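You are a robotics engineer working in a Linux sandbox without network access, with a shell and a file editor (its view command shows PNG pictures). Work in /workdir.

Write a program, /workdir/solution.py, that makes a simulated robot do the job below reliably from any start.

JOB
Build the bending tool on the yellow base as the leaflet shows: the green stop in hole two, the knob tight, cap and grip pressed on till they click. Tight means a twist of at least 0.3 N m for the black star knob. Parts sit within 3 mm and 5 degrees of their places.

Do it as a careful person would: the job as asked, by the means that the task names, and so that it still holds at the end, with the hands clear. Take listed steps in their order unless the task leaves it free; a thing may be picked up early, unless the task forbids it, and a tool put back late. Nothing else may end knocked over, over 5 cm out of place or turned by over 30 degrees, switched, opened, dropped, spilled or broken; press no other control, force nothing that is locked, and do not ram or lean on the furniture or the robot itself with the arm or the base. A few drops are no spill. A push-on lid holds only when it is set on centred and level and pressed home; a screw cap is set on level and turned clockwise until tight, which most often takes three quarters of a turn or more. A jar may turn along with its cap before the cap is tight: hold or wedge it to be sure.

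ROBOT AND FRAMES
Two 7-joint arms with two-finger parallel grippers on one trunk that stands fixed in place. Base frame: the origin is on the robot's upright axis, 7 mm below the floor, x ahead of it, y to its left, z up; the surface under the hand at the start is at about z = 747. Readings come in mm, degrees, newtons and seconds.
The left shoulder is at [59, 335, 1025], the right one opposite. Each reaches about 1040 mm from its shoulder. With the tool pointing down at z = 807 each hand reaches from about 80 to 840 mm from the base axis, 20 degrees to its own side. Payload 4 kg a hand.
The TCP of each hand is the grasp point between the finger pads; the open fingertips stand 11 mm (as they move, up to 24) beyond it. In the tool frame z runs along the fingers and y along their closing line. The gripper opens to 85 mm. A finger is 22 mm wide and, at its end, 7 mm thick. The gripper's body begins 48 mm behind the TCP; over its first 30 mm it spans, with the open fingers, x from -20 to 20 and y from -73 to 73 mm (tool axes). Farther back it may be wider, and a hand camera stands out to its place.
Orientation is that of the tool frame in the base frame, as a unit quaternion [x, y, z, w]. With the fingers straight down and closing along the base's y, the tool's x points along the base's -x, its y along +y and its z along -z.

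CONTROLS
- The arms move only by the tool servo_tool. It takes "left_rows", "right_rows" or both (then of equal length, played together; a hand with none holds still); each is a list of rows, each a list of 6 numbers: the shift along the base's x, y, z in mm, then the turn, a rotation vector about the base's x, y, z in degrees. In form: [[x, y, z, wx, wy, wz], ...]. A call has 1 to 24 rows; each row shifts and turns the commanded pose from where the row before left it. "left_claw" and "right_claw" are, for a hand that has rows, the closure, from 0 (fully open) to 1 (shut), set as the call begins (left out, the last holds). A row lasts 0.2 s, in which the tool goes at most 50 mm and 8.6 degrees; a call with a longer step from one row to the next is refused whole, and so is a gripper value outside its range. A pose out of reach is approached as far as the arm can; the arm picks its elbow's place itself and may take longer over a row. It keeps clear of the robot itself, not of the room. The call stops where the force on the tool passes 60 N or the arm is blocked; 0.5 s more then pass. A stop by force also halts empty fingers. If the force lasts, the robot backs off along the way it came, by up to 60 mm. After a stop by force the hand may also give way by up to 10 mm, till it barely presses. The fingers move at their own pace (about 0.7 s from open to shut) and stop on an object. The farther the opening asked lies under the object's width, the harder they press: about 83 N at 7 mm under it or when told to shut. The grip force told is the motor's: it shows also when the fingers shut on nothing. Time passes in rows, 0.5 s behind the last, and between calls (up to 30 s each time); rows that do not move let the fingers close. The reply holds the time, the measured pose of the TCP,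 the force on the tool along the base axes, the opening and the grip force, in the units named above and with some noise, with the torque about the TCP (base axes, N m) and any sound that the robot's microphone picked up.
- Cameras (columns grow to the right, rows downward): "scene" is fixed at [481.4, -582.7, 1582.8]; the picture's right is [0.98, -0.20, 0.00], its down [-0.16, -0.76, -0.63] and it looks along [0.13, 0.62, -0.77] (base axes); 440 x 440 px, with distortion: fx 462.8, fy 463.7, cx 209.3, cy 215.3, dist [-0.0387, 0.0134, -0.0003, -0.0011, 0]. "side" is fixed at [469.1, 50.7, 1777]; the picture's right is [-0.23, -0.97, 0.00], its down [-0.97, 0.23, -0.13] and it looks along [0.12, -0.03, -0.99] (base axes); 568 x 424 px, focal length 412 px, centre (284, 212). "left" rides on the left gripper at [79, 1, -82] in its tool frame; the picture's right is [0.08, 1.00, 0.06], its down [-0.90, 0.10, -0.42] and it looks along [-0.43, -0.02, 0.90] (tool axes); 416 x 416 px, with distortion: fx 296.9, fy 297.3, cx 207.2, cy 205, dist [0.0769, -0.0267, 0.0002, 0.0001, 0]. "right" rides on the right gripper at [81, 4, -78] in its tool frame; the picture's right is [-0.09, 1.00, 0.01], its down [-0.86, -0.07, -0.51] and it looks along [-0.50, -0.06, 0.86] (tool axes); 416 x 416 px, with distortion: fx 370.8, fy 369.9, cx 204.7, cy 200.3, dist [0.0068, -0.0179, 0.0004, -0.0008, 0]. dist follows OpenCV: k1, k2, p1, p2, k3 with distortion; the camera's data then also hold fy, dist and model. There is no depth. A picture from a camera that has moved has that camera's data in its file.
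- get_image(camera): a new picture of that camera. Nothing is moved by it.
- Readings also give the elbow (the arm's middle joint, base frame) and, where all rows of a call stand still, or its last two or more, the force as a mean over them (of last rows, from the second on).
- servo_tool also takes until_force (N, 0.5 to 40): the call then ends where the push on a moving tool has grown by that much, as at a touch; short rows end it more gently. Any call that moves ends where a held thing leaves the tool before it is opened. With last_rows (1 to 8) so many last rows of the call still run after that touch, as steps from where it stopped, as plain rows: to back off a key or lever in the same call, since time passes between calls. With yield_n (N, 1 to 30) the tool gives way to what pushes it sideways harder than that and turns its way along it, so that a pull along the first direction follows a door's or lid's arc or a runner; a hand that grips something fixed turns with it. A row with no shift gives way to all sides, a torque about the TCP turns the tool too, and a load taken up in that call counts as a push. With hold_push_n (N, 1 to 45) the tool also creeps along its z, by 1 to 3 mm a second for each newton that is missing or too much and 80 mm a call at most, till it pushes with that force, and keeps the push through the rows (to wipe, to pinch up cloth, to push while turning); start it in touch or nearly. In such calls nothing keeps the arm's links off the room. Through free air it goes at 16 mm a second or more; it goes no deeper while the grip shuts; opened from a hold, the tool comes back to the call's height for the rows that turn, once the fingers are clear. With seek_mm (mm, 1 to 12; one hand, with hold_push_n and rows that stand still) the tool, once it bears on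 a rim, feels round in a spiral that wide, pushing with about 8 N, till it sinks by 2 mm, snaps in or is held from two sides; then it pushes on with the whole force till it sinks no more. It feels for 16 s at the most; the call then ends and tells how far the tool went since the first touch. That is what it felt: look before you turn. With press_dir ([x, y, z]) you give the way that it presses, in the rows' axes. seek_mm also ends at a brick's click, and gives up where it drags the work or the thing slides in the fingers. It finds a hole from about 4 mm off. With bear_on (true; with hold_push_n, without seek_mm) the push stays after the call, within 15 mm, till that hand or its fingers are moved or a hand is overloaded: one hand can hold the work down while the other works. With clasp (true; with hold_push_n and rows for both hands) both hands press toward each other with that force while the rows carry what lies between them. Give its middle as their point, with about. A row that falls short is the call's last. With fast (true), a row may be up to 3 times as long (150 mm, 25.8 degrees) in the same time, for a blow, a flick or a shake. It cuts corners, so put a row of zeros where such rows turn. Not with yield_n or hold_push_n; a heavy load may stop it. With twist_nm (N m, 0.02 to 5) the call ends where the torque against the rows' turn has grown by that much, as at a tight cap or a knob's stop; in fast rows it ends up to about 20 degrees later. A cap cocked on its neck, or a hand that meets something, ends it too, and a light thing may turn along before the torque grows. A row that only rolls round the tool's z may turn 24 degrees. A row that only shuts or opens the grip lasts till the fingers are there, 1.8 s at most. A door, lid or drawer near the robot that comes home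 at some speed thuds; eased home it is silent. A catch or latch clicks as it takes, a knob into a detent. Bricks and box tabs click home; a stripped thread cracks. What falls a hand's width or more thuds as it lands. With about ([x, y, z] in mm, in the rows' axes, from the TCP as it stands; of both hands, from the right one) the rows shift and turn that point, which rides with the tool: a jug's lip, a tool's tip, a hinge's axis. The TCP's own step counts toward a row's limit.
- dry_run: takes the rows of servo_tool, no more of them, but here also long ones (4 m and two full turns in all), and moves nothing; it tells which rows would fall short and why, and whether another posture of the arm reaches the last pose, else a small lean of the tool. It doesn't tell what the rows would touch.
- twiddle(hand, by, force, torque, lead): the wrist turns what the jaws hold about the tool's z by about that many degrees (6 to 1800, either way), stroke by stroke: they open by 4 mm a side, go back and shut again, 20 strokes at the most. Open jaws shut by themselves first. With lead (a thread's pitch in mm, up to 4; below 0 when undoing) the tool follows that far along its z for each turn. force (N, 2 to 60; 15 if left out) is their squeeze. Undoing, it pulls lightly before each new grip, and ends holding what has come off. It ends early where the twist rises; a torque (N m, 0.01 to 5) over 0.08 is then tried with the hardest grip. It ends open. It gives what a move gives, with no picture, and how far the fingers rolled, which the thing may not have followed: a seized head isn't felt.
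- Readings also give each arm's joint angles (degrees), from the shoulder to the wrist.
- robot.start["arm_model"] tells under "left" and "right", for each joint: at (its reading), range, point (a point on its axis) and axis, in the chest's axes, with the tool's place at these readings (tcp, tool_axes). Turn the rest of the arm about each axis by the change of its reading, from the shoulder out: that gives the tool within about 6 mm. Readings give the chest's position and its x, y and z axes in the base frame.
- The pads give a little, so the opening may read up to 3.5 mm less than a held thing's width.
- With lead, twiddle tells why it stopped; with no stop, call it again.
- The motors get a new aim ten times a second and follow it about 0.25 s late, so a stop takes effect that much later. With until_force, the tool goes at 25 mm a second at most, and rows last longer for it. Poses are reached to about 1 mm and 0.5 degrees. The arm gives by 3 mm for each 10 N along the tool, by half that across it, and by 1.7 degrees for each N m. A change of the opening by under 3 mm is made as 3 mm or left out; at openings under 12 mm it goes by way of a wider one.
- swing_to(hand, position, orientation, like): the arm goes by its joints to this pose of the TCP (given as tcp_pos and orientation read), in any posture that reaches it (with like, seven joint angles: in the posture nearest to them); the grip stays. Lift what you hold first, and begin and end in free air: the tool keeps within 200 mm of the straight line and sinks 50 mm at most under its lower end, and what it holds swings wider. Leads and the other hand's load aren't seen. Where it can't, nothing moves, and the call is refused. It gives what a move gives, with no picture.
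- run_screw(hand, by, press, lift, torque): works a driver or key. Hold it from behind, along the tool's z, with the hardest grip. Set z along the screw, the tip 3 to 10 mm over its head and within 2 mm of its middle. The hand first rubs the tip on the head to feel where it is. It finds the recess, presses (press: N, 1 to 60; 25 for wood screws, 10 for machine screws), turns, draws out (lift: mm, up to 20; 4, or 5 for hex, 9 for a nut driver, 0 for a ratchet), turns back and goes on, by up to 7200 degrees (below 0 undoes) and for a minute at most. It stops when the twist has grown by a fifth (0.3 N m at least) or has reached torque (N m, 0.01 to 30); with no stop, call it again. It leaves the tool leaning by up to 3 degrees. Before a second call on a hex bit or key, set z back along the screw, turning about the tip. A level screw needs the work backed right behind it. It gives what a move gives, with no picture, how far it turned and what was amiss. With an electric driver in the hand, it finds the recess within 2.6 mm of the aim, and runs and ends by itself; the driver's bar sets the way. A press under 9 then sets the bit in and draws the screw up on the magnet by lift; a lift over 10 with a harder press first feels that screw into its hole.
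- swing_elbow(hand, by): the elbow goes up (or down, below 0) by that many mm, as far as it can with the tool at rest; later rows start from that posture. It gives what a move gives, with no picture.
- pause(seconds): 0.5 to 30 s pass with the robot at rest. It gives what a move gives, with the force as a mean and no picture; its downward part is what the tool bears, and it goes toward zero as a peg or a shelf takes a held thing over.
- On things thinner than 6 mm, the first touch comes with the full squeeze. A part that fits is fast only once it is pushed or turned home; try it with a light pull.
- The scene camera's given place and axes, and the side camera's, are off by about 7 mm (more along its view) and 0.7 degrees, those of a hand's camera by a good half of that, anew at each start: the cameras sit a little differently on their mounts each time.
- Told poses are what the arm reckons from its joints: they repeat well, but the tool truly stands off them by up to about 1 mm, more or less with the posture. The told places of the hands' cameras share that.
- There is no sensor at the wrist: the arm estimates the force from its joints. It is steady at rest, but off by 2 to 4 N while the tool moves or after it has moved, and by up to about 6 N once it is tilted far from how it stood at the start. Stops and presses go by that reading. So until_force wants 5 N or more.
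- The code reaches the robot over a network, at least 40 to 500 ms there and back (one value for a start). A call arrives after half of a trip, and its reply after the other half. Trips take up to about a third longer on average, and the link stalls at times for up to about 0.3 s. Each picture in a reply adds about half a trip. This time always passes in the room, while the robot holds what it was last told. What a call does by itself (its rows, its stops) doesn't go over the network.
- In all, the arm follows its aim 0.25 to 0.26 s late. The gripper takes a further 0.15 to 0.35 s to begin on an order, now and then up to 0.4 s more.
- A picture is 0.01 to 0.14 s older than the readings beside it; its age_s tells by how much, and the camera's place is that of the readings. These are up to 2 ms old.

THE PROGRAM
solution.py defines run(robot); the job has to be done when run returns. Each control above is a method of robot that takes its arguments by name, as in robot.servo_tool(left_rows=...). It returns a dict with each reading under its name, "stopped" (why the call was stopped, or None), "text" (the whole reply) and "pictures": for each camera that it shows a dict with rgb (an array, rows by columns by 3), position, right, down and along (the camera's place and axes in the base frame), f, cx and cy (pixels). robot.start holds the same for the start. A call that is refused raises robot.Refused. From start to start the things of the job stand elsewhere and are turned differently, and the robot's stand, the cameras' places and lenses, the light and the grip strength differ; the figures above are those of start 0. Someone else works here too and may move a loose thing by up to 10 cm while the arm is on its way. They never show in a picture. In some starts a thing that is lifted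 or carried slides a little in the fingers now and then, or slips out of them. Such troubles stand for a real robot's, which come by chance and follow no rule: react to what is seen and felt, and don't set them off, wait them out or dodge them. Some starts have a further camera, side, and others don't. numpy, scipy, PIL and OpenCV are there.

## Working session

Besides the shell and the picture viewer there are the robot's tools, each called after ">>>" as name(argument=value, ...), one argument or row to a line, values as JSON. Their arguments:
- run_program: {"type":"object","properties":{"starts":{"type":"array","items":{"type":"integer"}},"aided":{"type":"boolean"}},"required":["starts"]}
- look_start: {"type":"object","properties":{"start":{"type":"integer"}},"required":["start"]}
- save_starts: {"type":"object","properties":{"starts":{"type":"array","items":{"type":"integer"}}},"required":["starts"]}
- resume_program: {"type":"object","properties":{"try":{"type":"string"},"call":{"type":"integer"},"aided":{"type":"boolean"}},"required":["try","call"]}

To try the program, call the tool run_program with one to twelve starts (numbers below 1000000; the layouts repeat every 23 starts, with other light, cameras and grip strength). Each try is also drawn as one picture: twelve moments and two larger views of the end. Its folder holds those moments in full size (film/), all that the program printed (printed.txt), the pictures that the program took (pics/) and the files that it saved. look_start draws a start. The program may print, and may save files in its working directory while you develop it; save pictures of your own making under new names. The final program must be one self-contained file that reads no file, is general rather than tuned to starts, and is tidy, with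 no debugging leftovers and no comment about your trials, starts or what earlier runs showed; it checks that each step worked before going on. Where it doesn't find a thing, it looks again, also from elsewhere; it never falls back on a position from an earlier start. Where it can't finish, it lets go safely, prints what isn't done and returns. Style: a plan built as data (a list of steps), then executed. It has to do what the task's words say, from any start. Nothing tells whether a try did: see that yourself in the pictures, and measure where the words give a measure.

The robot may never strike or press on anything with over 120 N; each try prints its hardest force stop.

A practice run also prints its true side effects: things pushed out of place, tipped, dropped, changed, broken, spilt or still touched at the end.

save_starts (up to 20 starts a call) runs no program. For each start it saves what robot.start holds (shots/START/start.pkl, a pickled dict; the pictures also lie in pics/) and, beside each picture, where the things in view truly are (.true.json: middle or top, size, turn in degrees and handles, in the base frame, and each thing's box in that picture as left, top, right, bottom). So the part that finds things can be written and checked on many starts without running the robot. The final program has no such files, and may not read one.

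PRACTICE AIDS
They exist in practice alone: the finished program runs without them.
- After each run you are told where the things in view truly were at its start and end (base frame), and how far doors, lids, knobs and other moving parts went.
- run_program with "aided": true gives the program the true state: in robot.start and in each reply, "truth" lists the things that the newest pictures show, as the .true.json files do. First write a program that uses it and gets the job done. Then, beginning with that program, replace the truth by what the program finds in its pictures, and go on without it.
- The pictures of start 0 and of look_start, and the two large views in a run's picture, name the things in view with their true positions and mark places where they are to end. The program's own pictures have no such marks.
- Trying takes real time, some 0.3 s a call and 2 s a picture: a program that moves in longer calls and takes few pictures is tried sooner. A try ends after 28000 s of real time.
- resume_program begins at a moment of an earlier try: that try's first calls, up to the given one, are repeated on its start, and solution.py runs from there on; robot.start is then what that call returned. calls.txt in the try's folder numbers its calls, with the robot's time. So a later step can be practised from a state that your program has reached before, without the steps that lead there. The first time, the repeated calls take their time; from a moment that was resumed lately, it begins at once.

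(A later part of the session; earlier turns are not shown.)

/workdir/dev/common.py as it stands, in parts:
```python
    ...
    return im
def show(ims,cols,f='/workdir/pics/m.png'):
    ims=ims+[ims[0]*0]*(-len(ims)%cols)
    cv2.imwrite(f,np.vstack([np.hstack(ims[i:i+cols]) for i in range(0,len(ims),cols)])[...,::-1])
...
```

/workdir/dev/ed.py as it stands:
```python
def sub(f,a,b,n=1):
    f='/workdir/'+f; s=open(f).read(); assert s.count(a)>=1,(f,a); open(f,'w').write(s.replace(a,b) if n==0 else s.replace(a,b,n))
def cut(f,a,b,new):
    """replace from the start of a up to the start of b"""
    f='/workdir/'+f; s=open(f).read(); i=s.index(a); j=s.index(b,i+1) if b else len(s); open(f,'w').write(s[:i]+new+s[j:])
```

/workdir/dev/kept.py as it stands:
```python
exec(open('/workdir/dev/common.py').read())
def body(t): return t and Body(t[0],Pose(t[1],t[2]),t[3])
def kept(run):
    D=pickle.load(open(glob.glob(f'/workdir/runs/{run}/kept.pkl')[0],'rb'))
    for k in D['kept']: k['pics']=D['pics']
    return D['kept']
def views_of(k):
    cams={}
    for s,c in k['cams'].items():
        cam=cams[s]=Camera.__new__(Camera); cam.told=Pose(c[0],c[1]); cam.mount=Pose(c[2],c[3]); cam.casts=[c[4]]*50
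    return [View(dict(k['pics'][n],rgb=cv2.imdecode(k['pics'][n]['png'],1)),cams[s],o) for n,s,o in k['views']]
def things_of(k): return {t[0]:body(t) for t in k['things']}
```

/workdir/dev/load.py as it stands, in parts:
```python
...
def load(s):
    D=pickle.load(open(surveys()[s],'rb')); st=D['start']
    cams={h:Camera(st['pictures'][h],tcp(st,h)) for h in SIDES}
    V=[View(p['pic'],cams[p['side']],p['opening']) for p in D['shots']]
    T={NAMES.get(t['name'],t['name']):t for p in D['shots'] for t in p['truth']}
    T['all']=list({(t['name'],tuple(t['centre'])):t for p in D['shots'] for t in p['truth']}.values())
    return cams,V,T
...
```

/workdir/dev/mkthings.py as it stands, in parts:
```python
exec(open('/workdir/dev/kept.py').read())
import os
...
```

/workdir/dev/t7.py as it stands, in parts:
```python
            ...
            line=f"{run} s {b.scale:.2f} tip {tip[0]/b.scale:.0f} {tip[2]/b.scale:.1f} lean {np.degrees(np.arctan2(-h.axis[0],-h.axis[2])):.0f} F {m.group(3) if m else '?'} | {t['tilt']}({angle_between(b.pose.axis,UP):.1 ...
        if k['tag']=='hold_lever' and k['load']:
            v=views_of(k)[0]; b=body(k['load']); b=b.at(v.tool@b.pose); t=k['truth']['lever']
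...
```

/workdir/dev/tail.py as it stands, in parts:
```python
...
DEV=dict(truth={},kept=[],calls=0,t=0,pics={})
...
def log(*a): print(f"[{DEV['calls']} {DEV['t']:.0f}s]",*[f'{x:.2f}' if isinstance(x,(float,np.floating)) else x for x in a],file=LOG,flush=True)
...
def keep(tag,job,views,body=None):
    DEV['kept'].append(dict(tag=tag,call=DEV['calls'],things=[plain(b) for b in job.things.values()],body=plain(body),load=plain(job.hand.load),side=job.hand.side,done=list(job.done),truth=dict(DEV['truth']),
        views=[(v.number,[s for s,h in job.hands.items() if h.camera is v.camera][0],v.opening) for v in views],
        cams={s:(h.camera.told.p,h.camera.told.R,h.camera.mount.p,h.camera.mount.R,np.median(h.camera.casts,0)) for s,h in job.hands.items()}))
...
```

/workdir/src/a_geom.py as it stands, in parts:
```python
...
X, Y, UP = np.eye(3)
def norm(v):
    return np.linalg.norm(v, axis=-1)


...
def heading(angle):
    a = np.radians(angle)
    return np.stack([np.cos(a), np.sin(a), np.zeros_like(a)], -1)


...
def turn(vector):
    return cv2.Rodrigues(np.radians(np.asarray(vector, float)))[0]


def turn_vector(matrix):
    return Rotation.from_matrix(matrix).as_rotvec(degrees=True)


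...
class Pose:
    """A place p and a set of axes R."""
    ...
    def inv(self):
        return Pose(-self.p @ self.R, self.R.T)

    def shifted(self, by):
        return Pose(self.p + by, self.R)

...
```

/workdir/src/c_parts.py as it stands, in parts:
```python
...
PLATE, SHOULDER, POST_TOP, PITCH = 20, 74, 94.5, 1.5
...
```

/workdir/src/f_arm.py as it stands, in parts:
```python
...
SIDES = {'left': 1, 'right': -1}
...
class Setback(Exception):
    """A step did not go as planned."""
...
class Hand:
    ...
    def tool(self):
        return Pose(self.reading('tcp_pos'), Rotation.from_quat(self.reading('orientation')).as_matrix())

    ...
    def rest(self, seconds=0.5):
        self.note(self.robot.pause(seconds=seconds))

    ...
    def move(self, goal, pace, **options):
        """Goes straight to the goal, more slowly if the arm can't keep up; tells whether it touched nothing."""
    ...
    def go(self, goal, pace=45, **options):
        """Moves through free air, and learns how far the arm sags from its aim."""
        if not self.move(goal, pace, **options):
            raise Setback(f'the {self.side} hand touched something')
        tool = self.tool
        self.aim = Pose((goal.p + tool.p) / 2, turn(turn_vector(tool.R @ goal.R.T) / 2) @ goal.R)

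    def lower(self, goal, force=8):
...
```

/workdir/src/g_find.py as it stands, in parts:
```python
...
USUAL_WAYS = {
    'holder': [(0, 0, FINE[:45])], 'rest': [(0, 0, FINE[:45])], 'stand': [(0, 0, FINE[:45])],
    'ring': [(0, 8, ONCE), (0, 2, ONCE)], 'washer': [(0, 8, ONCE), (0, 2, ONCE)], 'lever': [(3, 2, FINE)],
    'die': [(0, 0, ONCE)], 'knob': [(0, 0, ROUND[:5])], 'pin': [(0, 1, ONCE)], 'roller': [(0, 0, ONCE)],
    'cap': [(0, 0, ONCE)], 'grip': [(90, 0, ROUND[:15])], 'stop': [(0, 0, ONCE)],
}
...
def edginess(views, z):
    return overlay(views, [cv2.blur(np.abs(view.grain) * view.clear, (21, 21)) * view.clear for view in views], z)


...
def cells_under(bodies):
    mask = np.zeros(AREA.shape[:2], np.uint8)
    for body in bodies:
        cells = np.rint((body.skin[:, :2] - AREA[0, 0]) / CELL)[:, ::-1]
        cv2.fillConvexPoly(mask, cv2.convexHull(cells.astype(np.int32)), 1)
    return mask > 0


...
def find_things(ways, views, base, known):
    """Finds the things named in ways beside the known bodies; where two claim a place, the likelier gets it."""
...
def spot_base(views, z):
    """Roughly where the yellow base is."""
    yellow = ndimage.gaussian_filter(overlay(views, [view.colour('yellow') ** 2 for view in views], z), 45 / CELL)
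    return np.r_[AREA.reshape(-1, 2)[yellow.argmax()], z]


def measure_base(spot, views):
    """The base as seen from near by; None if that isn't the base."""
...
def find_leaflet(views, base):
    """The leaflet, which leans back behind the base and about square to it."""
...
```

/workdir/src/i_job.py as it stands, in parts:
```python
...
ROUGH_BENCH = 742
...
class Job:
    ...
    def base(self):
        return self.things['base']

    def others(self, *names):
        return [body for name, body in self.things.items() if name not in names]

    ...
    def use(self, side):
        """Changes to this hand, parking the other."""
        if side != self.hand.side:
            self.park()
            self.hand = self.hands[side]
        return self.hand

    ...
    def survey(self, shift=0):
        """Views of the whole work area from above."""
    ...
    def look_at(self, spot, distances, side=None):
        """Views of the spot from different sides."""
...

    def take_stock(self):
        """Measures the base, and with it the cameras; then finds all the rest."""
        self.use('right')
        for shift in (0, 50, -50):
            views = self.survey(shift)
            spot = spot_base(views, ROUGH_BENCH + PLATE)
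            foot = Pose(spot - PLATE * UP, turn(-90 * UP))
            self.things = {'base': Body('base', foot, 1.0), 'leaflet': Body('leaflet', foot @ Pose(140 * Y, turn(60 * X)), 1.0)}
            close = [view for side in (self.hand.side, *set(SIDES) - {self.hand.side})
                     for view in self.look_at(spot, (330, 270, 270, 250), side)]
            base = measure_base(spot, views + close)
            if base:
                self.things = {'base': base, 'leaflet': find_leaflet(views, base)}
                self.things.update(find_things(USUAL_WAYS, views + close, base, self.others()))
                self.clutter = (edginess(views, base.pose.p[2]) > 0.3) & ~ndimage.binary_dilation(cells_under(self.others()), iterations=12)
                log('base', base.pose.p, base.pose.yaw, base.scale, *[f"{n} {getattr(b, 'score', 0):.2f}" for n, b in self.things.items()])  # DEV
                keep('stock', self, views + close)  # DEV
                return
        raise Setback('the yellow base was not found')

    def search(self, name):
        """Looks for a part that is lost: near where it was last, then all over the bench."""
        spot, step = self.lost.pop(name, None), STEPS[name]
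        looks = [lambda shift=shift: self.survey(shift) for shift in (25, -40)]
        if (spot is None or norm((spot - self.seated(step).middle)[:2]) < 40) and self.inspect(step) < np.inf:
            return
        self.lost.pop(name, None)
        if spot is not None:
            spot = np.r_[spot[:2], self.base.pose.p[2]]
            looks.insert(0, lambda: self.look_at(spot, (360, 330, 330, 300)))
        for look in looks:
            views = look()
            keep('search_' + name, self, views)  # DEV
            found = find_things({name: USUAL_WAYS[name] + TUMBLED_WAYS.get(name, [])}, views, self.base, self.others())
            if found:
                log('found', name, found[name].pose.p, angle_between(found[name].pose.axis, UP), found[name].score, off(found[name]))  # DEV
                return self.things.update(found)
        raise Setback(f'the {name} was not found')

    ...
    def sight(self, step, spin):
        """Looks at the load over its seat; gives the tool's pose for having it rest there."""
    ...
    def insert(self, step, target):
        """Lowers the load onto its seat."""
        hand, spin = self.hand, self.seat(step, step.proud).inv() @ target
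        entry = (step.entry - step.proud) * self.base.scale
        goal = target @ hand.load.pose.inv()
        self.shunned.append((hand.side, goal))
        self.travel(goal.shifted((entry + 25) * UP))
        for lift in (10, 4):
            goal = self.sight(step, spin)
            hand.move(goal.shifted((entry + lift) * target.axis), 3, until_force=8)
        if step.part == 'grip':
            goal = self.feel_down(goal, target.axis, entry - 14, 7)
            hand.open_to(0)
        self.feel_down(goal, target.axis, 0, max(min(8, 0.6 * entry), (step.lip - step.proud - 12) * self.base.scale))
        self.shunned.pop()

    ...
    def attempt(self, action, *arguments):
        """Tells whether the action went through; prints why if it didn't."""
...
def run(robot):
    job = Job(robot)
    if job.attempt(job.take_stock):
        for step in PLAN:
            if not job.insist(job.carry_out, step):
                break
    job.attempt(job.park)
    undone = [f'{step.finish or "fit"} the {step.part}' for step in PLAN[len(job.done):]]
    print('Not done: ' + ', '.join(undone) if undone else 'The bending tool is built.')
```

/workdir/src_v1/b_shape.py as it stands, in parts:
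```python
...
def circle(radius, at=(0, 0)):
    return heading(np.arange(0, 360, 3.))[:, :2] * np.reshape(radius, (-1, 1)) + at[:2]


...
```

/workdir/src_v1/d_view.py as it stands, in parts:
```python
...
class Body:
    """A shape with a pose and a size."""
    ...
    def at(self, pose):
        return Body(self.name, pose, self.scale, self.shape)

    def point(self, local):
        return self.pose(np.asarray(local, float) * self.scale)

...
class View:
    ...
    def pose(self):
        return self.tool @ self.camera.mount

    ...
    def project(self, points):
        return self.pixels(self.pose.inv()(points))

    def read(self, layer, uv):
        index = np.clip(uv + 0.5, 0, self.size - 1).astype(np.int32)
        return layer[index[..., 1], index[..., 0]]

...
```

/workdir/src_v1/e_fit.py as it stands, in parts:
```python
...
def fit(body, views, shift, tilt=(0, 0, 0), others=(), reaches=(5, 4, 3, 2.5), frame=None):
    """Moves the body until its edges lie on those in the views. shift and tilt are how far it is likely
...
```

```bash
cd /workdir && export OMP_NUM_THREADS=1 && cat > dev/t9.py <<'E'
exec(open('/workdir/dev/kept.py').read())
tiles=[]
for run in ['032_start4','032_start5','032_start6','032_start8','032_start14','026_start7','026_start13','025_start0','025_start3']:
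    try: K=kept(run)
    except Exception as e: print(run,e); continue
    for k in K:
        if k['tag']!='hold_lever': continue
        v=views_of(k)[0]; T=things_of(k); base=T['base']; load=body(k['load']); L=load.at(v.tool@load.pose)
        rel=base.pose.inv()(L.pose.p)
        if norm(rel[:2])>5 or rel[2]>(94.5*base.scale+7): continue
        S,share=fit(L,[v],(2,2,2),(1,2,2),frame=Pose(L.point([0,0,22]),L.pose.R))
        d=L.pose.inv()@S.pose
        B,sb=fit(base,[v],(1,1,1),others=[L]+[b for n,b in T.items() if n not in('base','leaflet')])
        print(run,k['call'],'assumed',rel.round(2),'refit bottom',d.p.round(2),turn_vector(d.R).round(2),'base shift',((B.pose.p-base.pose.p)@base.pose.R).round(2),'=> rel',B.pose.inv()(S.pose.p).round(2), 'tilt',turn_vector(B.pose.R.T@S.pose.R).round(2))
        c=v.project(L.point([0,0,10])); Z=4; r=48
        img=cv2.warpAffine(np.uint8(v.rgb),np.float32([[Z,0,Z*(r-c[0])],[0,Z,Z*(r-c[1])]]),(2*r*Z,2*r*Z),flags=cv2.INTER_CUBIC)
        def ring(b,d,z,col):
            P=b.point(np.c_[d/2*heading(np.arange(0,360,10.))[:,:2],np.full(36,z)])
            for u in (v.project(P)-c+r)*Z: cv2.circle(img,tuple(int(round(x)) for x in u),1,col,-1)
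        ring(B,9,94.5,(0,255,0)); ring(B,16,74,(0,255,255)); ring(L,15.8,0,(0,0,255)); ring(L,15.8,22,(255,255,255))
        cv2.putText(img,f"{run[3:]}@{k['call']}",(2,14),0,0.5,(255,255,255),1); tiles.append(img)
while len(tiles)%4: tiles.append(tiles[0]*0)
cv2.imwrite('/workdir/pics/m.png',np.vstack([np.hstack(tiles[i:i+4]) for i in range(0,len(tiles),4)])[...,::-1])
E
python dev/t9.py
```

```text
Traceback (most recent call last):
  File "/workdir/dev/t9.py", line 23, in <module>
    cv2.imwrite('/workdir/pics/m.png',np.vstack([np.hstack(tiles[i:i+4]) for i in range(0,len(tiles),4)])[...,::-1])
                                      ~~~~~~~~~^^^^^^^^^^^^^^^^^^^^^^^^^^^^^^^^^^^^^^^^^^^^^^^^^^^^^^^^^^
ValueError: need at least one array to concatenate
```

View /workdir/pics/m.png

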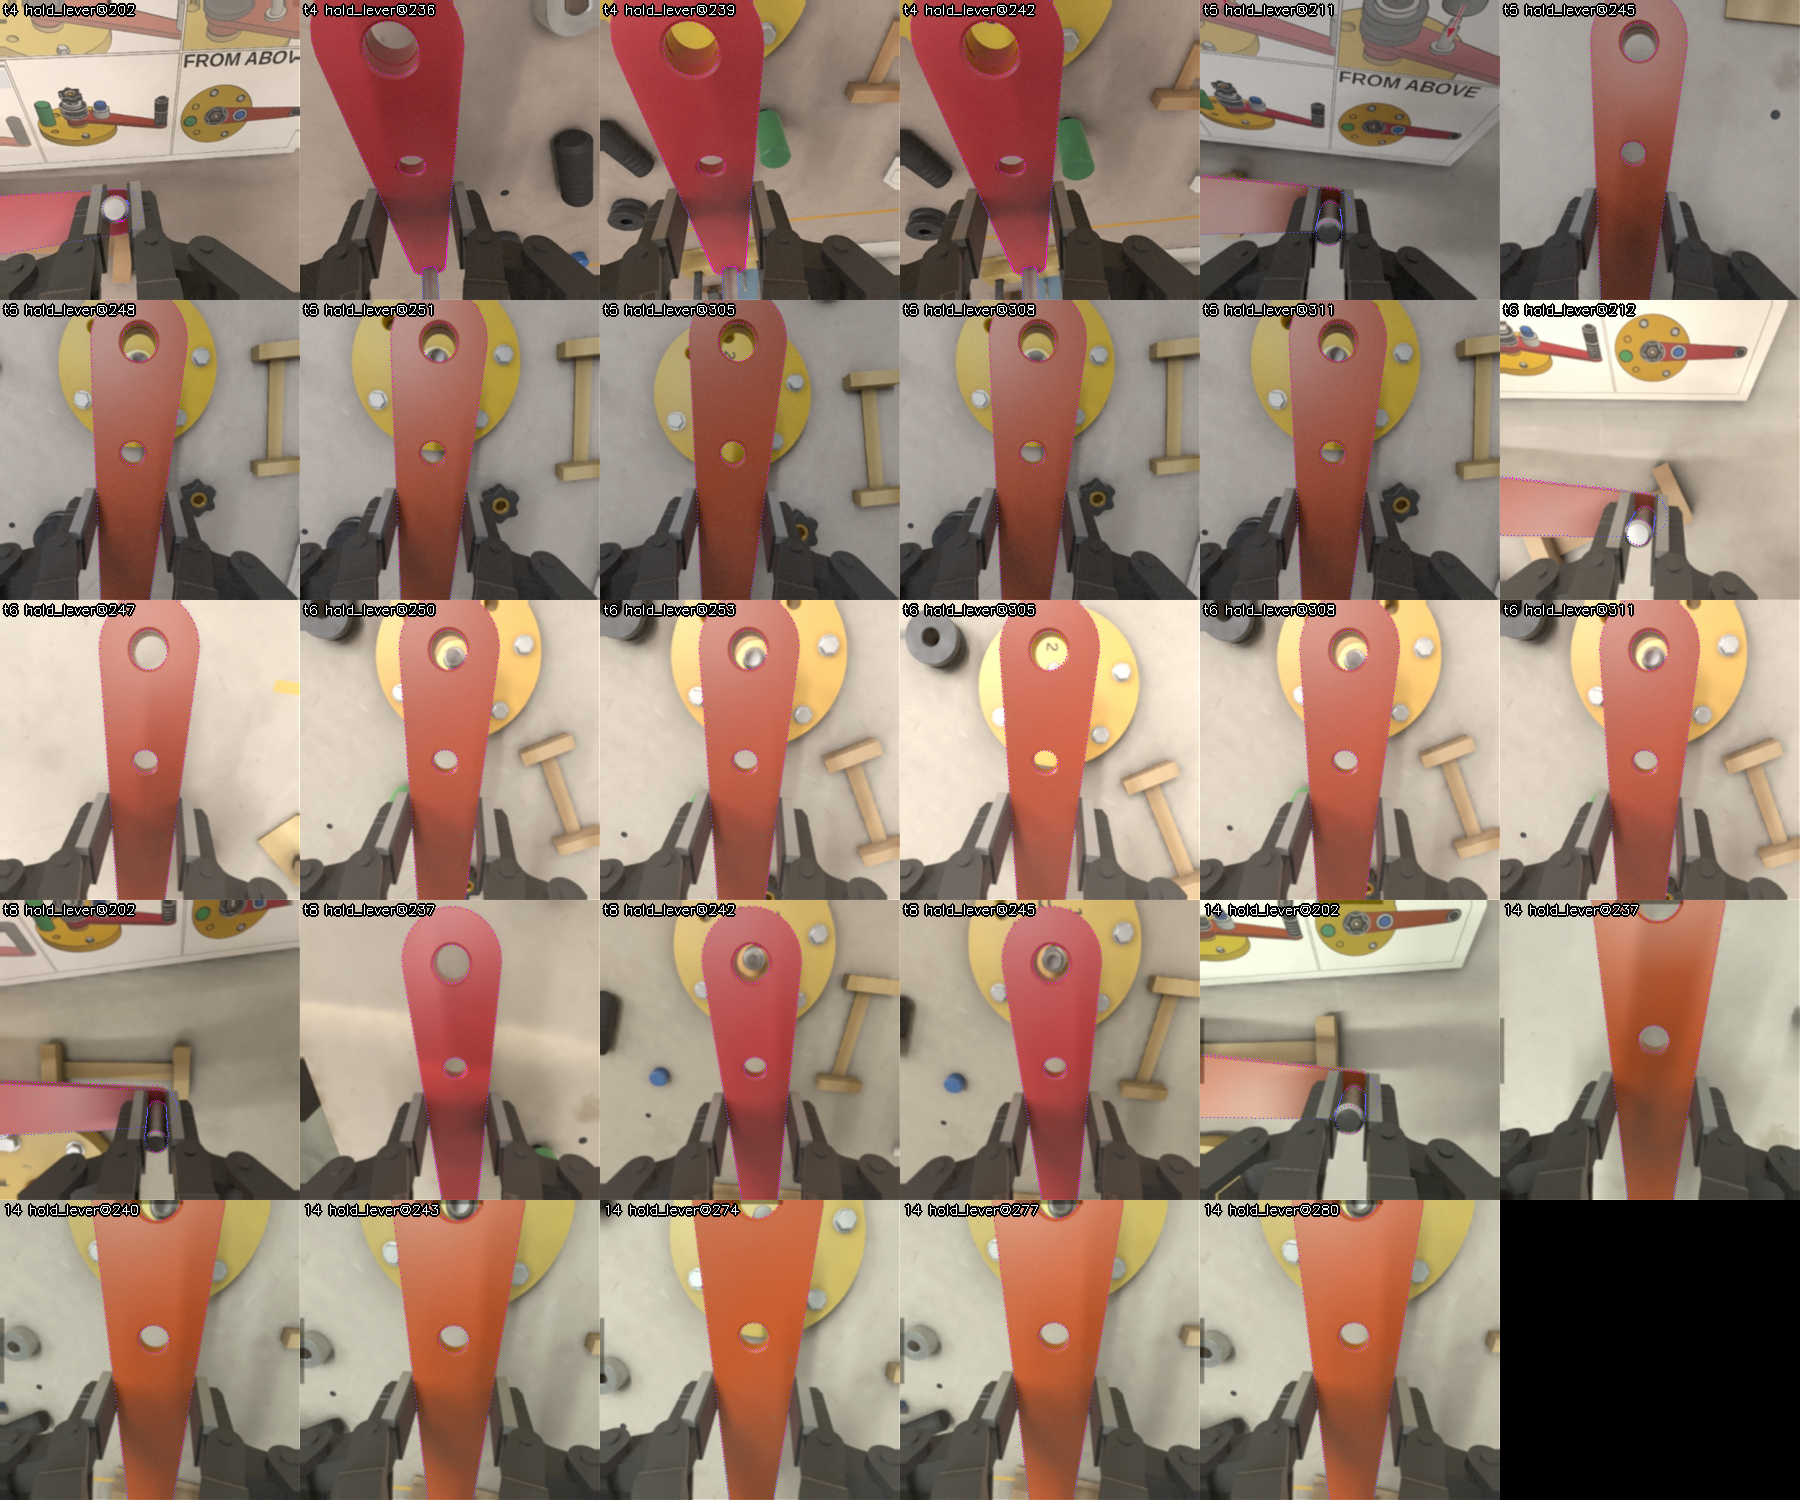

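```bash
cd /workdir && export OMP_NUM_THREADS=1 && sed -i 's/base.scale+7/base.scale+14/' dev/t9.py && python dev/t9.py
```

```text
032_start4 242 assumed [ 0.44  0.84 99.04] refit bottom [-0.44 -0.27  0.94] [-1.16 -0.06  0.01] base shift [-0.4  -1.06  0.68] => rel [ 0.4   1.64 99.3 ] tilt [-1.35 -0.09 -0.33]
032_start5 251 assumed [ -0.99   0.63 109.22] refit bottom [-0.1  -0.03  2.47] [0.12 0.34 0.02] base shift [-0.13 -0.3   1.02] => rel [ -0.97   0.89 110.66] tilt [ 0.24  0.17 -0.11]
032_start5 311 assumed [  0.09   0.27 108.81] refit bottom [-0.43  0.19  2.37] [ 0.13  0.45 -0.04] base shift [ 0.24 -0.12  0.73] => rel [ -0.56   0.58 110.45] tilt [-0.01  0.64 -0.12]
032_start6 253 assumed [-1.97 -1.51 99.41] refit bottom [-0.47  0.12  1.81] [0.17 0.46 0.07] base shift [-0.76 -0.63  0.39] => rel [ -1.69  -0.76 100.83] tilt [0.14 0.49 0.01]
032_start6 311 assumed [-0.87 -0.46 99.02] refit bottom [-0.46  0.08  1.28] [-0.11  0.01 -0.02] base shift [-0.67 -0.44  0.38] => rel [-0.65  0.06 99.92] tilt [-0.13  0.35 -0.06]
032_start8 245 assumed [-0.56 -0.27 98.75] refit bottom [-0.02  0.04  0.68] [-0.03  0.2  -0.04] base shift [ 0.22 -0.11  0.65] => rel [-0.8  -0.13 98.78] tilt [ 0.23  0.27 -0.1 ]
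032_start14 243 assumed [ -0.73   0.02 109.65] refit bottom [-0.79  0.29  2.4 ] [-0.14  0.48 -0.06] base shift [ 0.05 -0.1   1.16] => rel [ -1.56   0.4  110.89] tilt [ 0.1   0.43 -0.01]
032_start14 280 assumed [ -0.25   0.25 109.65] refit bottom [-0.64 -0.07  1.64] [-0.23  0.72  0.  ] base shift [-0.09 -0.23  1.16] => rel [ -0.79   0.4  110.13] tilt [-0.02  0.83 -0.08]
026_start7 252 assumed [ -0.25  -0.21 109.01] refit bottom [-0.19 -0.12  2.19] [-0.03  0.52  0.04] base shift [0.25 0.12 0.68] => rel [ -0.69  -0.45 110.52] tilt [-0.14  0.51  0.01]
026_start7 303 assumed [  0.52   1.07 108.56] refit bottom [-0.12 -0.22  0.06] [ 0.09 -0.09  0.17] base shift [0.21 0.34 0.64] => rel [  0.2    0.51 107.99] tilt [ 0.16 -0.22  0.02]
026_start7 353 assumed [  0.39   0.06 108.92] refit bottom [-0.42  0.24  0.69] [-0.08  0.53 -0.2 ] base shift [0.06 0.18 0.7 ] => rel [ -0.09   0.12 108.91] tilt [-0.13  0.54 -0.08]
026_start13 249 assumed [  0.98   0.18 101.22] refit bottom [-0.18  0.06  0.43] [0.34 0.38 0.01] base shift [0.18 0.17 0.42] => rel [  0.61   0.07 101.23] tilt [ 0.42  0.44 -0.06]
025_start0 203 assumed [ -0.4    0.4  105.16] refit bottom [-0.13 -0.15  0.33] [-0.62  0.11  0.06] base shift [0.03 0.09 0.14] => rel [ -0.56   0.16 105.35] tilt [-0.49  0.15  0.1 ]
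025_start3 227 assumed [  0.43   0.29 109.79] refit bottom [0.09 0.09 0.92] [ 0.63 -0.33 -0.  ] base shift [-0.    0.17  0.66] => rel [  0.51   0.21 110.05] tilt [ 0.59 -0.78  0.04]
```

```bash
cd /workdir && export OMP_NUM_THREADS=1 && python - <<'E'
import sys; sys.path.insert(0,'dev')
from ed import *
sub('src/f_arm.py','''        """Moves through free air, and learns how far the arm sags from its aim."""
        if not self.move(goal, pace, **options):
            raise Setback(f'the {self.side} hand touched something')
        tool = self.tool
        self.aim = Pose((goal.p + tool.p) / 2, turn(turn_vector(tool.R @ goal.R.T) / 2) @ goal.R)
''','''        """Moves through free air."""
        if not self.move(goal, pace, **options):
            raise Setback(f'the {self.side} hand touched something')
        self.allow_for_sag()

    def allow_for_sag(self):
        """In free air: lets later moves make up for how far the arm hangs off its aim."""
        aim, tool = self.aim, self.tool
        self.aim = Pose((aim.p + tool.p) / 2, turn(turn_vector(tool.R @ aim.R.T) / 2) @ aim.R)
''')
sub('src/i_job.py','''        entry = (step.entry - step.proud) * self.base.scale
''','''        entry, lip = (np.array([step.entry, step.lip]) - step.proud) * self.base.scale
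''')
sub('src/i_job.py','''        for lift in (10, 4):
            goal = self.sight(step, spin)
            hand.move(goal.shifted((entry + lift) * target.axis), 3, until_force=8)
''','''        for height in (entry + 12, entry + 6, lip + 4):
            goal = self.sight(step, spin)
            if not hand.move(goal.shifted(height * target.axis), 3, until_force=8):
                break
            log('   hover', (hand.tool.p - hand.aim.p) @ self.base.pose.R, turn_vector(hand.tool.R @ hand.aim.R.T))  # DEV
            hand.allow_for_sag()
''')
sub('src/i_job.py','''max(min(8, 0.6 * entry), (step.lip - step.proud - 12) * self.base.scale))''','''max(min(8, 0.6 * entry), lip - 12))''')
cut('src/i_job.py','    def take_stock(self):','    def search(self, name):','''    def take_stock(self, shift):
        """Measures the base, and with it the cameras; then finds all the rest."""
        self.use('right')
        views = self.survey(shift)
        spot = spot_base(views, ROUGH_BENCH + PLATE)
        foot = Pose(spot - PLATE * UP, turn(-90 * UP))
        self.things = {'base': Body('base', foot, 1.0), 'leaflet': Body('leaflet', foot @ Pose(140 * Y, turn(60 * X)), 1.0)}
        close = [view for side in (self.hand.side, *set(SIDES) - {self.hand.side})
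                 for view in self.look_at(spot, (330, 270, 270, 250), side)]
        base = measure_base(spot, views + close)
        if not base:
            raise Setback('the yellow base was not found')
        self.things = {'base': base, 'leaflet': find_leaflet(views, base)}
        self.things.update(find_things(USUAL_WAYS, views + close, base, self.others()))
        self.clutter = (edginess(views, base.pose.p[2]) > 0.3) & ~ndimage.binary_dilation(cells_under(self.others()), iterations=12)
        log('base', base.pose.p, base.pose.yaw, base.scale, *[f"{n} {getattr(b, 'score', 0):.2f}" for n, b in self.things.items()])  # DEV
        keep('stock', self, views + close)  # DEV

''')
sub('src/i_job.py','    if job.attempt(job.take_stock):','    if any(job.attempt(job.take_stock, shift) for shift in (0, 50, -50)):')
E
./build.sh dev/tail.py; for r in runs/02[456]_* runs/032_*; do echo "$r: $(grep -E 'SETBACK|SLID|thud' $r/log.txt | grep -v -E 'lever|knob did not' | sed 's/\[[0-9]* [0-9]*s\]//' | head -5 | tr '\n' ';' | cut -c1-230)"; done; cat src/g_find.py
```

```text
runs/024_start1:     SLID; SETBACK row 1 steps farther than a row can; nothing moved; SETBACK row 1 steps farther than a row can; nothing moved; SETBACK row 1 steps farther than a row can; nothing moved;    SLID;
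runs/024_start10:     SLID;    SLID; SETBACK row 1 steps farther than a row can; nothing moved;    SLID;    SLID;
runs/024_start2:  SETBACK row 1 steps farther than a row can; nothing moved; SETBACK row 1 steps farther than a row can; nothing moved;
runs/024_start9:  SETBACK the right hand was stopped (out of reach); SETBACK the right hand was stopped (out of reach); SETBACK row 1 steps farther than a row can; nothing moved;    SLID;
runs/025_start0: 
runs/025_start1:  SETBACK the left hand was stopped (stopped in row 4 (left hand): the held thing left the tool; the commanded pose is now the measured one); SETBACK the left hand was stopped (stopped in row 6 (left hand): the held thing left the 
runs/025_start11:  SETBACK the left hand was stopped (stopped in row 2 (left hand): the held thing left the tool; the commanded pose is now the measured one);    SLID;
runs/025_start12:     SLID; SETBACK the right hand was stopped (stopped in row 7 (right hand): the held thing left the tool; the commanded pose is now the measured one);
runs/025_start13: 
runs/025_start14: 
runs/025_start3: 
runs/025_start4:     SLID;
runs/025_start5: 
runs/025_start6:  SETBACK the right hand was stopped (stopped in row 24 (right hand): the arm was blocked; the commanded pose is now the measured one);
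runs/025_start7: 
runs/025_start8: 
runs/026_start13: 
runs/026_start14: 
runs/026_start4:     SLID; SETBACK the grip is no longer where it was ;    SLID;
runs/026_start5: 
runs/026_start6:  SETBACK the right hand was stopped (stopped in row 24 (right hand): the arm was blocked; the commanded pose is now the measured one) ; SETBACK the right hand was stopped (stopped in row 24 (right hand): the arm was blocked; the c
runs/026_start7:     SLID;
runs/026_start8: 
runs/032_start14:  !! heard thud, thud; SETBACK the right hand was stopped (stopped in row 13 (right hand): the held thing left the tool; the commanded pose is now the measured one) ; SETBACK the die is no longer where it was ;
runs/032_start4: 
runs/032_start5:  SETBACK the die is no longer where it was ;    SLID;
runs/032_start6: 
runs/032_start7:  SETBACK the right hand was stopped (stopped in row 2 (right hand): the held thing left the tool; the commanded pose is now the measured one) ; SETBACK the right hand was stopped (stopped in row 4 (right hand): the held thing left
runs/032_start8: 


# ---------------------------------------------------------------- finding things

# How a thing may lie: the tilt of its axis, its height over the bench, and the turns worth trying.
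ONCE, ROUND, FINE = (0,), range(0, 360, 12), range(0, 360, 4)
USUAL_WAYS = {
    'holder': [(0, 0, FINE[:45])], 'rest': [(0, 0, FINE[:45])], 'stand': [(0, 0, FINE[:45])],
    'ring': [(0, 8, ONCE), (0, 2, ONCE)], 'washer': [(0, 8, ONCE), (0, 2, ONCE)], 'lever': [(3, 2, FINE)],
    'die': [(0, 0, ONCE)], 'knob': [(0, 0, ROUND[:5])], 'pin': [(0, 1, ONCE)], 'roller': [(0, 0, ONCE)],
    'cap': [(0, 0, ONCE)], 'grip': [(90, 0, ROUND[:15])], 'stop': [(0, 0, ONCE)],
}
LYING = {'lever': 4.7, 'die': 90, 'knob': 90, 'pin': 103.5, 'roller': 90, 'cap': 90, 'grip': 90, 'stop': 90}
TUMBLED_WAYS = {
    'die': [(90, 0, ROUND[:15])], 'knob': [(180, 0, ROUND[:5]), (59, 0, ROUND), (90, 0, ROUND)],
    'pin': [(103.5, 0, ROUND)], 'roller': [(90, 0, ROUND[:15])], 'cap': [(90, 0, ROUND[:15])],
    'grip': [(0, 0, ONCE)], 'stop': [(90, 0, ROUND), (180, 0, ONCE)],
}


def least_score(name):
    return 0.17 if name == 'pin' else 0.33


def laid(name, scale, tilt, yaw, spot):
    """The thing with its middle over the spot and its lowest point at the spot's height."""
    body = Body(name, Pose(R=turn(yaw * UP) @ turn(tilt * Y)), 1.0 if name == 'stand' else scale)
    return body.at(body.pose.shifted(spot - np.r_[body.middle[:2], body.skin[:, 2].min()]))


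def overlay(views, layers, z):
    """The mean of the views' layers over the work area at height z."""
    total = sum(view.from_above(layer, z) for view, layer in zip(views, layers))
    return total / (sum(view.from_above(view.clear, z) for view in views) + 0.2)


def edginess(views, z):
    return overlay(views, [cv2.blur(np.abs(view.grain) * view.clear, (21, 21)) * view.clear for view in views], z)


def footprint(body):
    cells = np.rint((body.skin - body.middle)[:, :2] / CELL).astype(int)
    half = np.abs(cells).max(0) + 2
    mask = np.zeros(2 * half + 1, np.float32)
    mask[tuple((cells + half).T)] = 1
    mask = cv2.morphologyEx(mask, cv2.MORPH_CLOSE, np.ones((3, 3)))
    return mask / mask.sum()


def cells_under(bodies):
    mask = np.zeros(AREA.shape[:2], np.uint8)
    for body in bodies:
        cells = np.rint((body.skin[:, :2] - AREA[0, 0]) / CELL)[:, ::-1]
        cv2.fillConvexPoly(mask, cv2.convexHull(cells.astype(np.int32)), 1)
    return mask > 0


def edge_scores(body, views, shifts=np.zeros((1, 3))):
    """How well the body's edges show in the views, for each of these small shifts of it."""
    total, weight = np.zeros(len(shifts)), 0.3
    for view in views:
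        if view.sees(body):
            points, ways = body.edges(view.pose.p)
            points, ways = (a[::len(a) // 70 + 1] for a in (points, ways))
            along = unit(view.project(points + 0.1 * ways) - view.project(points)) @ [1, -1j]
            uv = view.project(points + shifts[:, None])
            clear = view.read(view.clear, uv)
            total += np.mean((view.read(view.grain, uv) * along ** 2).real * clear, 1)
            weight += clear.mean(1)
    return total / weight


def scan(body, views, merit):
    """Tries the body on all cells of some merit; gives (score, merit, body) for the best of each patch."""
    cells = np.argwhere(merit > 0)
    patches = (cells // 20) @ [1000, 1]
    for patch in np.unique(patches):
        index = tuple(cells[patches == patch].T)
        shifts = np.c_[AREA[index] - body.middle[:2], np.zeros(len(index[0]))]
        centre = shifts.mean(0)
        scores = edge_scores(body.at(body.pose.shifted(centre)), views, shifts - centre) * merit[index]
        yield scores.max(), merit[index][scores.argmax()], body.at(body.pose.shifted(shifts[scores.argmax()]))


def grooves(grip, views):
    """How plainly the grooves, 7 mm apart, show on the half taken for the grip's open end."""
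    heights, total = np.arange(9.5, 30.5, 0.5), 0
    for view in views:
        facing = bearing(grip.local(view.pose.p)) + np.arange(-45, 46, 5)
        uv = view.project(grip.point(13 * heading(facing) + heights[:, None, None] * UP))
        if view.read(view.clear, uv).all():
            light = view.read(view.tint, uv)[..., 0].mean(1)
            light -= np.polyval(np.polyfit(heights, light, 2), heights)
            total += abs(light @ np.exp(2j * np.pi * heights / 7))
    return total


def fit_loose(body, views):
    """Fits a thing that lies loose, seen from several sides."""
    views = [view for view in views if view.sees(body)]

    def refit(guess, roll=0, pitch=0):
        frame = Pose(guess.middle, turn(guess.pose.yaw * UP))
        return fit(guess, views, (5, 5, 3), (roll, pitch, 8), reaches=(7, 5, 3, 2.5), frame=frame)

    def rolled(angle):
        return body.at(body.pose.turned(angle * body.pose.R[:, 0], body.point(LEVER_TOP * UP)))

    if body.name == 'lever':
        body, _ = refit(body, 6, 6)
        body, _ = max((refit(rolled(angle), 6, 6) for angle in range(-20, 21, 10)), key=lambda pair: pair[1])
        roll = np.degrees(body.pose.R[2, 1])
        return refit(rolled(-roll), 0, 6) if abs(roll) < 2.2 else refit(body, 6, 6)
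    body, share = refit(body)
    if body.name == 'grip' and body.pose.axis[2] < 0.5:
        reverse = body.at(body.pose.turned(180 * UP, body.middle))
        return refit(max(body, reverse, key=lambda grip: grooves(grip, views)))
    return body, share


def reddest_turn(lever, views, shifts=np.zeros((1, 3))):
    """The turn about its hub with which the lever, at any of these shifts, covers most of the red in the views."""
    layers = [view.colour('red') for view in views]

    def redness(angle):
        skin = lever.at(lever.pose.turned(angle * UP, lever.pose.p)).skin[::5] + shifts[:, None]
        return np.max(sum(view.read(layer, view.project(skin)).sum(1) for view, layer in zip(views, layers)))

    return max(range(-180, 180, 2), key=redness)


def candidates(name, ways, views, base, free, count=6):
    """The likeliest poses of the thing, each as (score, body)."""
    layers = [view.colour(COLOURS[name]) for view in views]
    bench, found, best = base.pose.p[2], [], []
    for tilt, height, yaws in ways:
        bodies = [laid(name, base.scale, tilt, yaw, (bench + height) * UP) for yaw in yaws]
        z = np.median(bodies[0].skin[:, 2])
        colour, edgy = overlay(views, layers, z) * free, edginess(views, z)
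        masks = [footprint(body) for body in bodies]
        covers = [cv2.filter2D(np.float32(colour), -1, mask) for mask in masks]
        least = 0.2
        if len(yaws) > 5 and COLOURS[name] != 'steel':
            least = np.maximum(0.4, 0.9 * ndimage.maximum_filter(np.max(covers, 0), max(masks[0].shape) // 2))
        for body, mask, cover in zip(bodies, masks, covers):
            if (cover > least).any():
                likely = (cover > least) & (cv2.filter2D(edgy, -1, mask) > 0.08)
                found += scan(body, views, np.sqrt(cover * likely))
    for _, merit, body in sorted(found, key=lambda item: -item[0]):
        if len(best) < count and all(norm(body.pose.p - other.pose.p) > 15 for _, other in best):
            best.append((merit, body))
    fitted = [(merit, *fit_loose(body, views)) for merit, body in best]
    return [(merit * np.sqrt(share * max(0, edge_scores(body, views)[0])), body) for merit, body, share in fitted]


def overlap(a, b):
    """Whether two bodies take up much of the same room."""
    def inside(body, other):
        points = other.local(body.skin[::5])
        return np.any([s.covers(points[:, :2]) & (points[:, 2] > s.z0 + 1) & (points[:, 2] < s.z1 - 1)
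                       for s in other.shape.solids], 0).mean()
    return max(inside(a, b), inside(b, a)) > 0.15 or \
        ('wood' not in (COLOURS.get(a.name), COLOURS.get(b.name)) and norm((a.middle - b.middle)[:2]) < 14)


def find_things(ways, views, base, known):
    """Finds the things named in ways beside the known bodies; where two claim a place, the likelier gets it."""
    free = ~cells_under([body for body in known if COLOURS.get(body.name) != 'wood'])
    free &= (norm(AREA - base.pose.p[:2]) < 560) & (sum(view.from_above(view.clear, base.pose.p[2]) for view in views) > 1.5)
    claims = [claim for name in ways for claim in candidates(name, ways[name], views, base, free)]
    found = {}
    for score, body in sorted(claims, key=lambda claim: -claim[0]):
        if body.name not in found and score > least_score(body.name) \
                and not any(overlap(body, other) for other in [*known, *found.values()]):
            found[body.name] = body
            body.score = score  # DEV
    return found


def spot_base(views, z):
    """Roughly where the yellow base is."""
    yellow = ndimage.gaussian_filter(overlay(views, [view.colour('yellow') ** 2 for view in views], z), 45 / CELL)
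    return np.r_[AREA.reshape(-1, 2)[yellow.argmax()], z]


def measure_base(spot, views):
    """The base as seen from near by; None if that isn't the base."""
    prisms = SHAPES['base'].prisms
    views = [view for view in views if view.read(view.clear, view.project(spot))]
    disc = calibrate(Body('base', Pose(spot - PLATE * UP), 1.0, Shape(*prisms[:3])), views, (24, 24, 16, 12, 8, 6))
    marks = Body('base', disc.pose, disc.scale, Shape(*prisms[3:9]))
    pose = max((Pose(disc.pose.p, turn(yaw * UP)) for yaw in FINE), key=lambda p: edge_scores(marks.at(p), views[-8:])[0])
    base = calibrate(Body('base', pose, disc.scale), views, (8, 6, 4, 3, 2.5, 2.5))
    return base if edge_scores(marks.at(base.pose), views)[0] > 0.5 else None


def find_leaflet(views, base):
    """The leaflet, which leans back behind the base and about square to it."""
    offset = (AREA - base.pose.p[:2]) @ base.pose.R[:2, :2]
    behind = 1.0 * (np.abs(offset - [30, 280]) < [130, 70]).all(2)
    guesses = [Body('leaflet', Pose(base.pose.p, turn(yaw * UP) @ base.pose.R @ turn(60 * X)), 1.0)
               for yaw in np.arange(-6, 6.1, 1.5)]
    _, _, leaflet = max((hit for guess in guesses for hit in scan(guess, views, behind)), key=lambda hit: hit[0])
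    return fit(leaflet, views, (5, 5, 0), (0, 0, 2), reaches=(8, 6, 4, 3), frame=Pose(leaflet.pose.p))[0]
```

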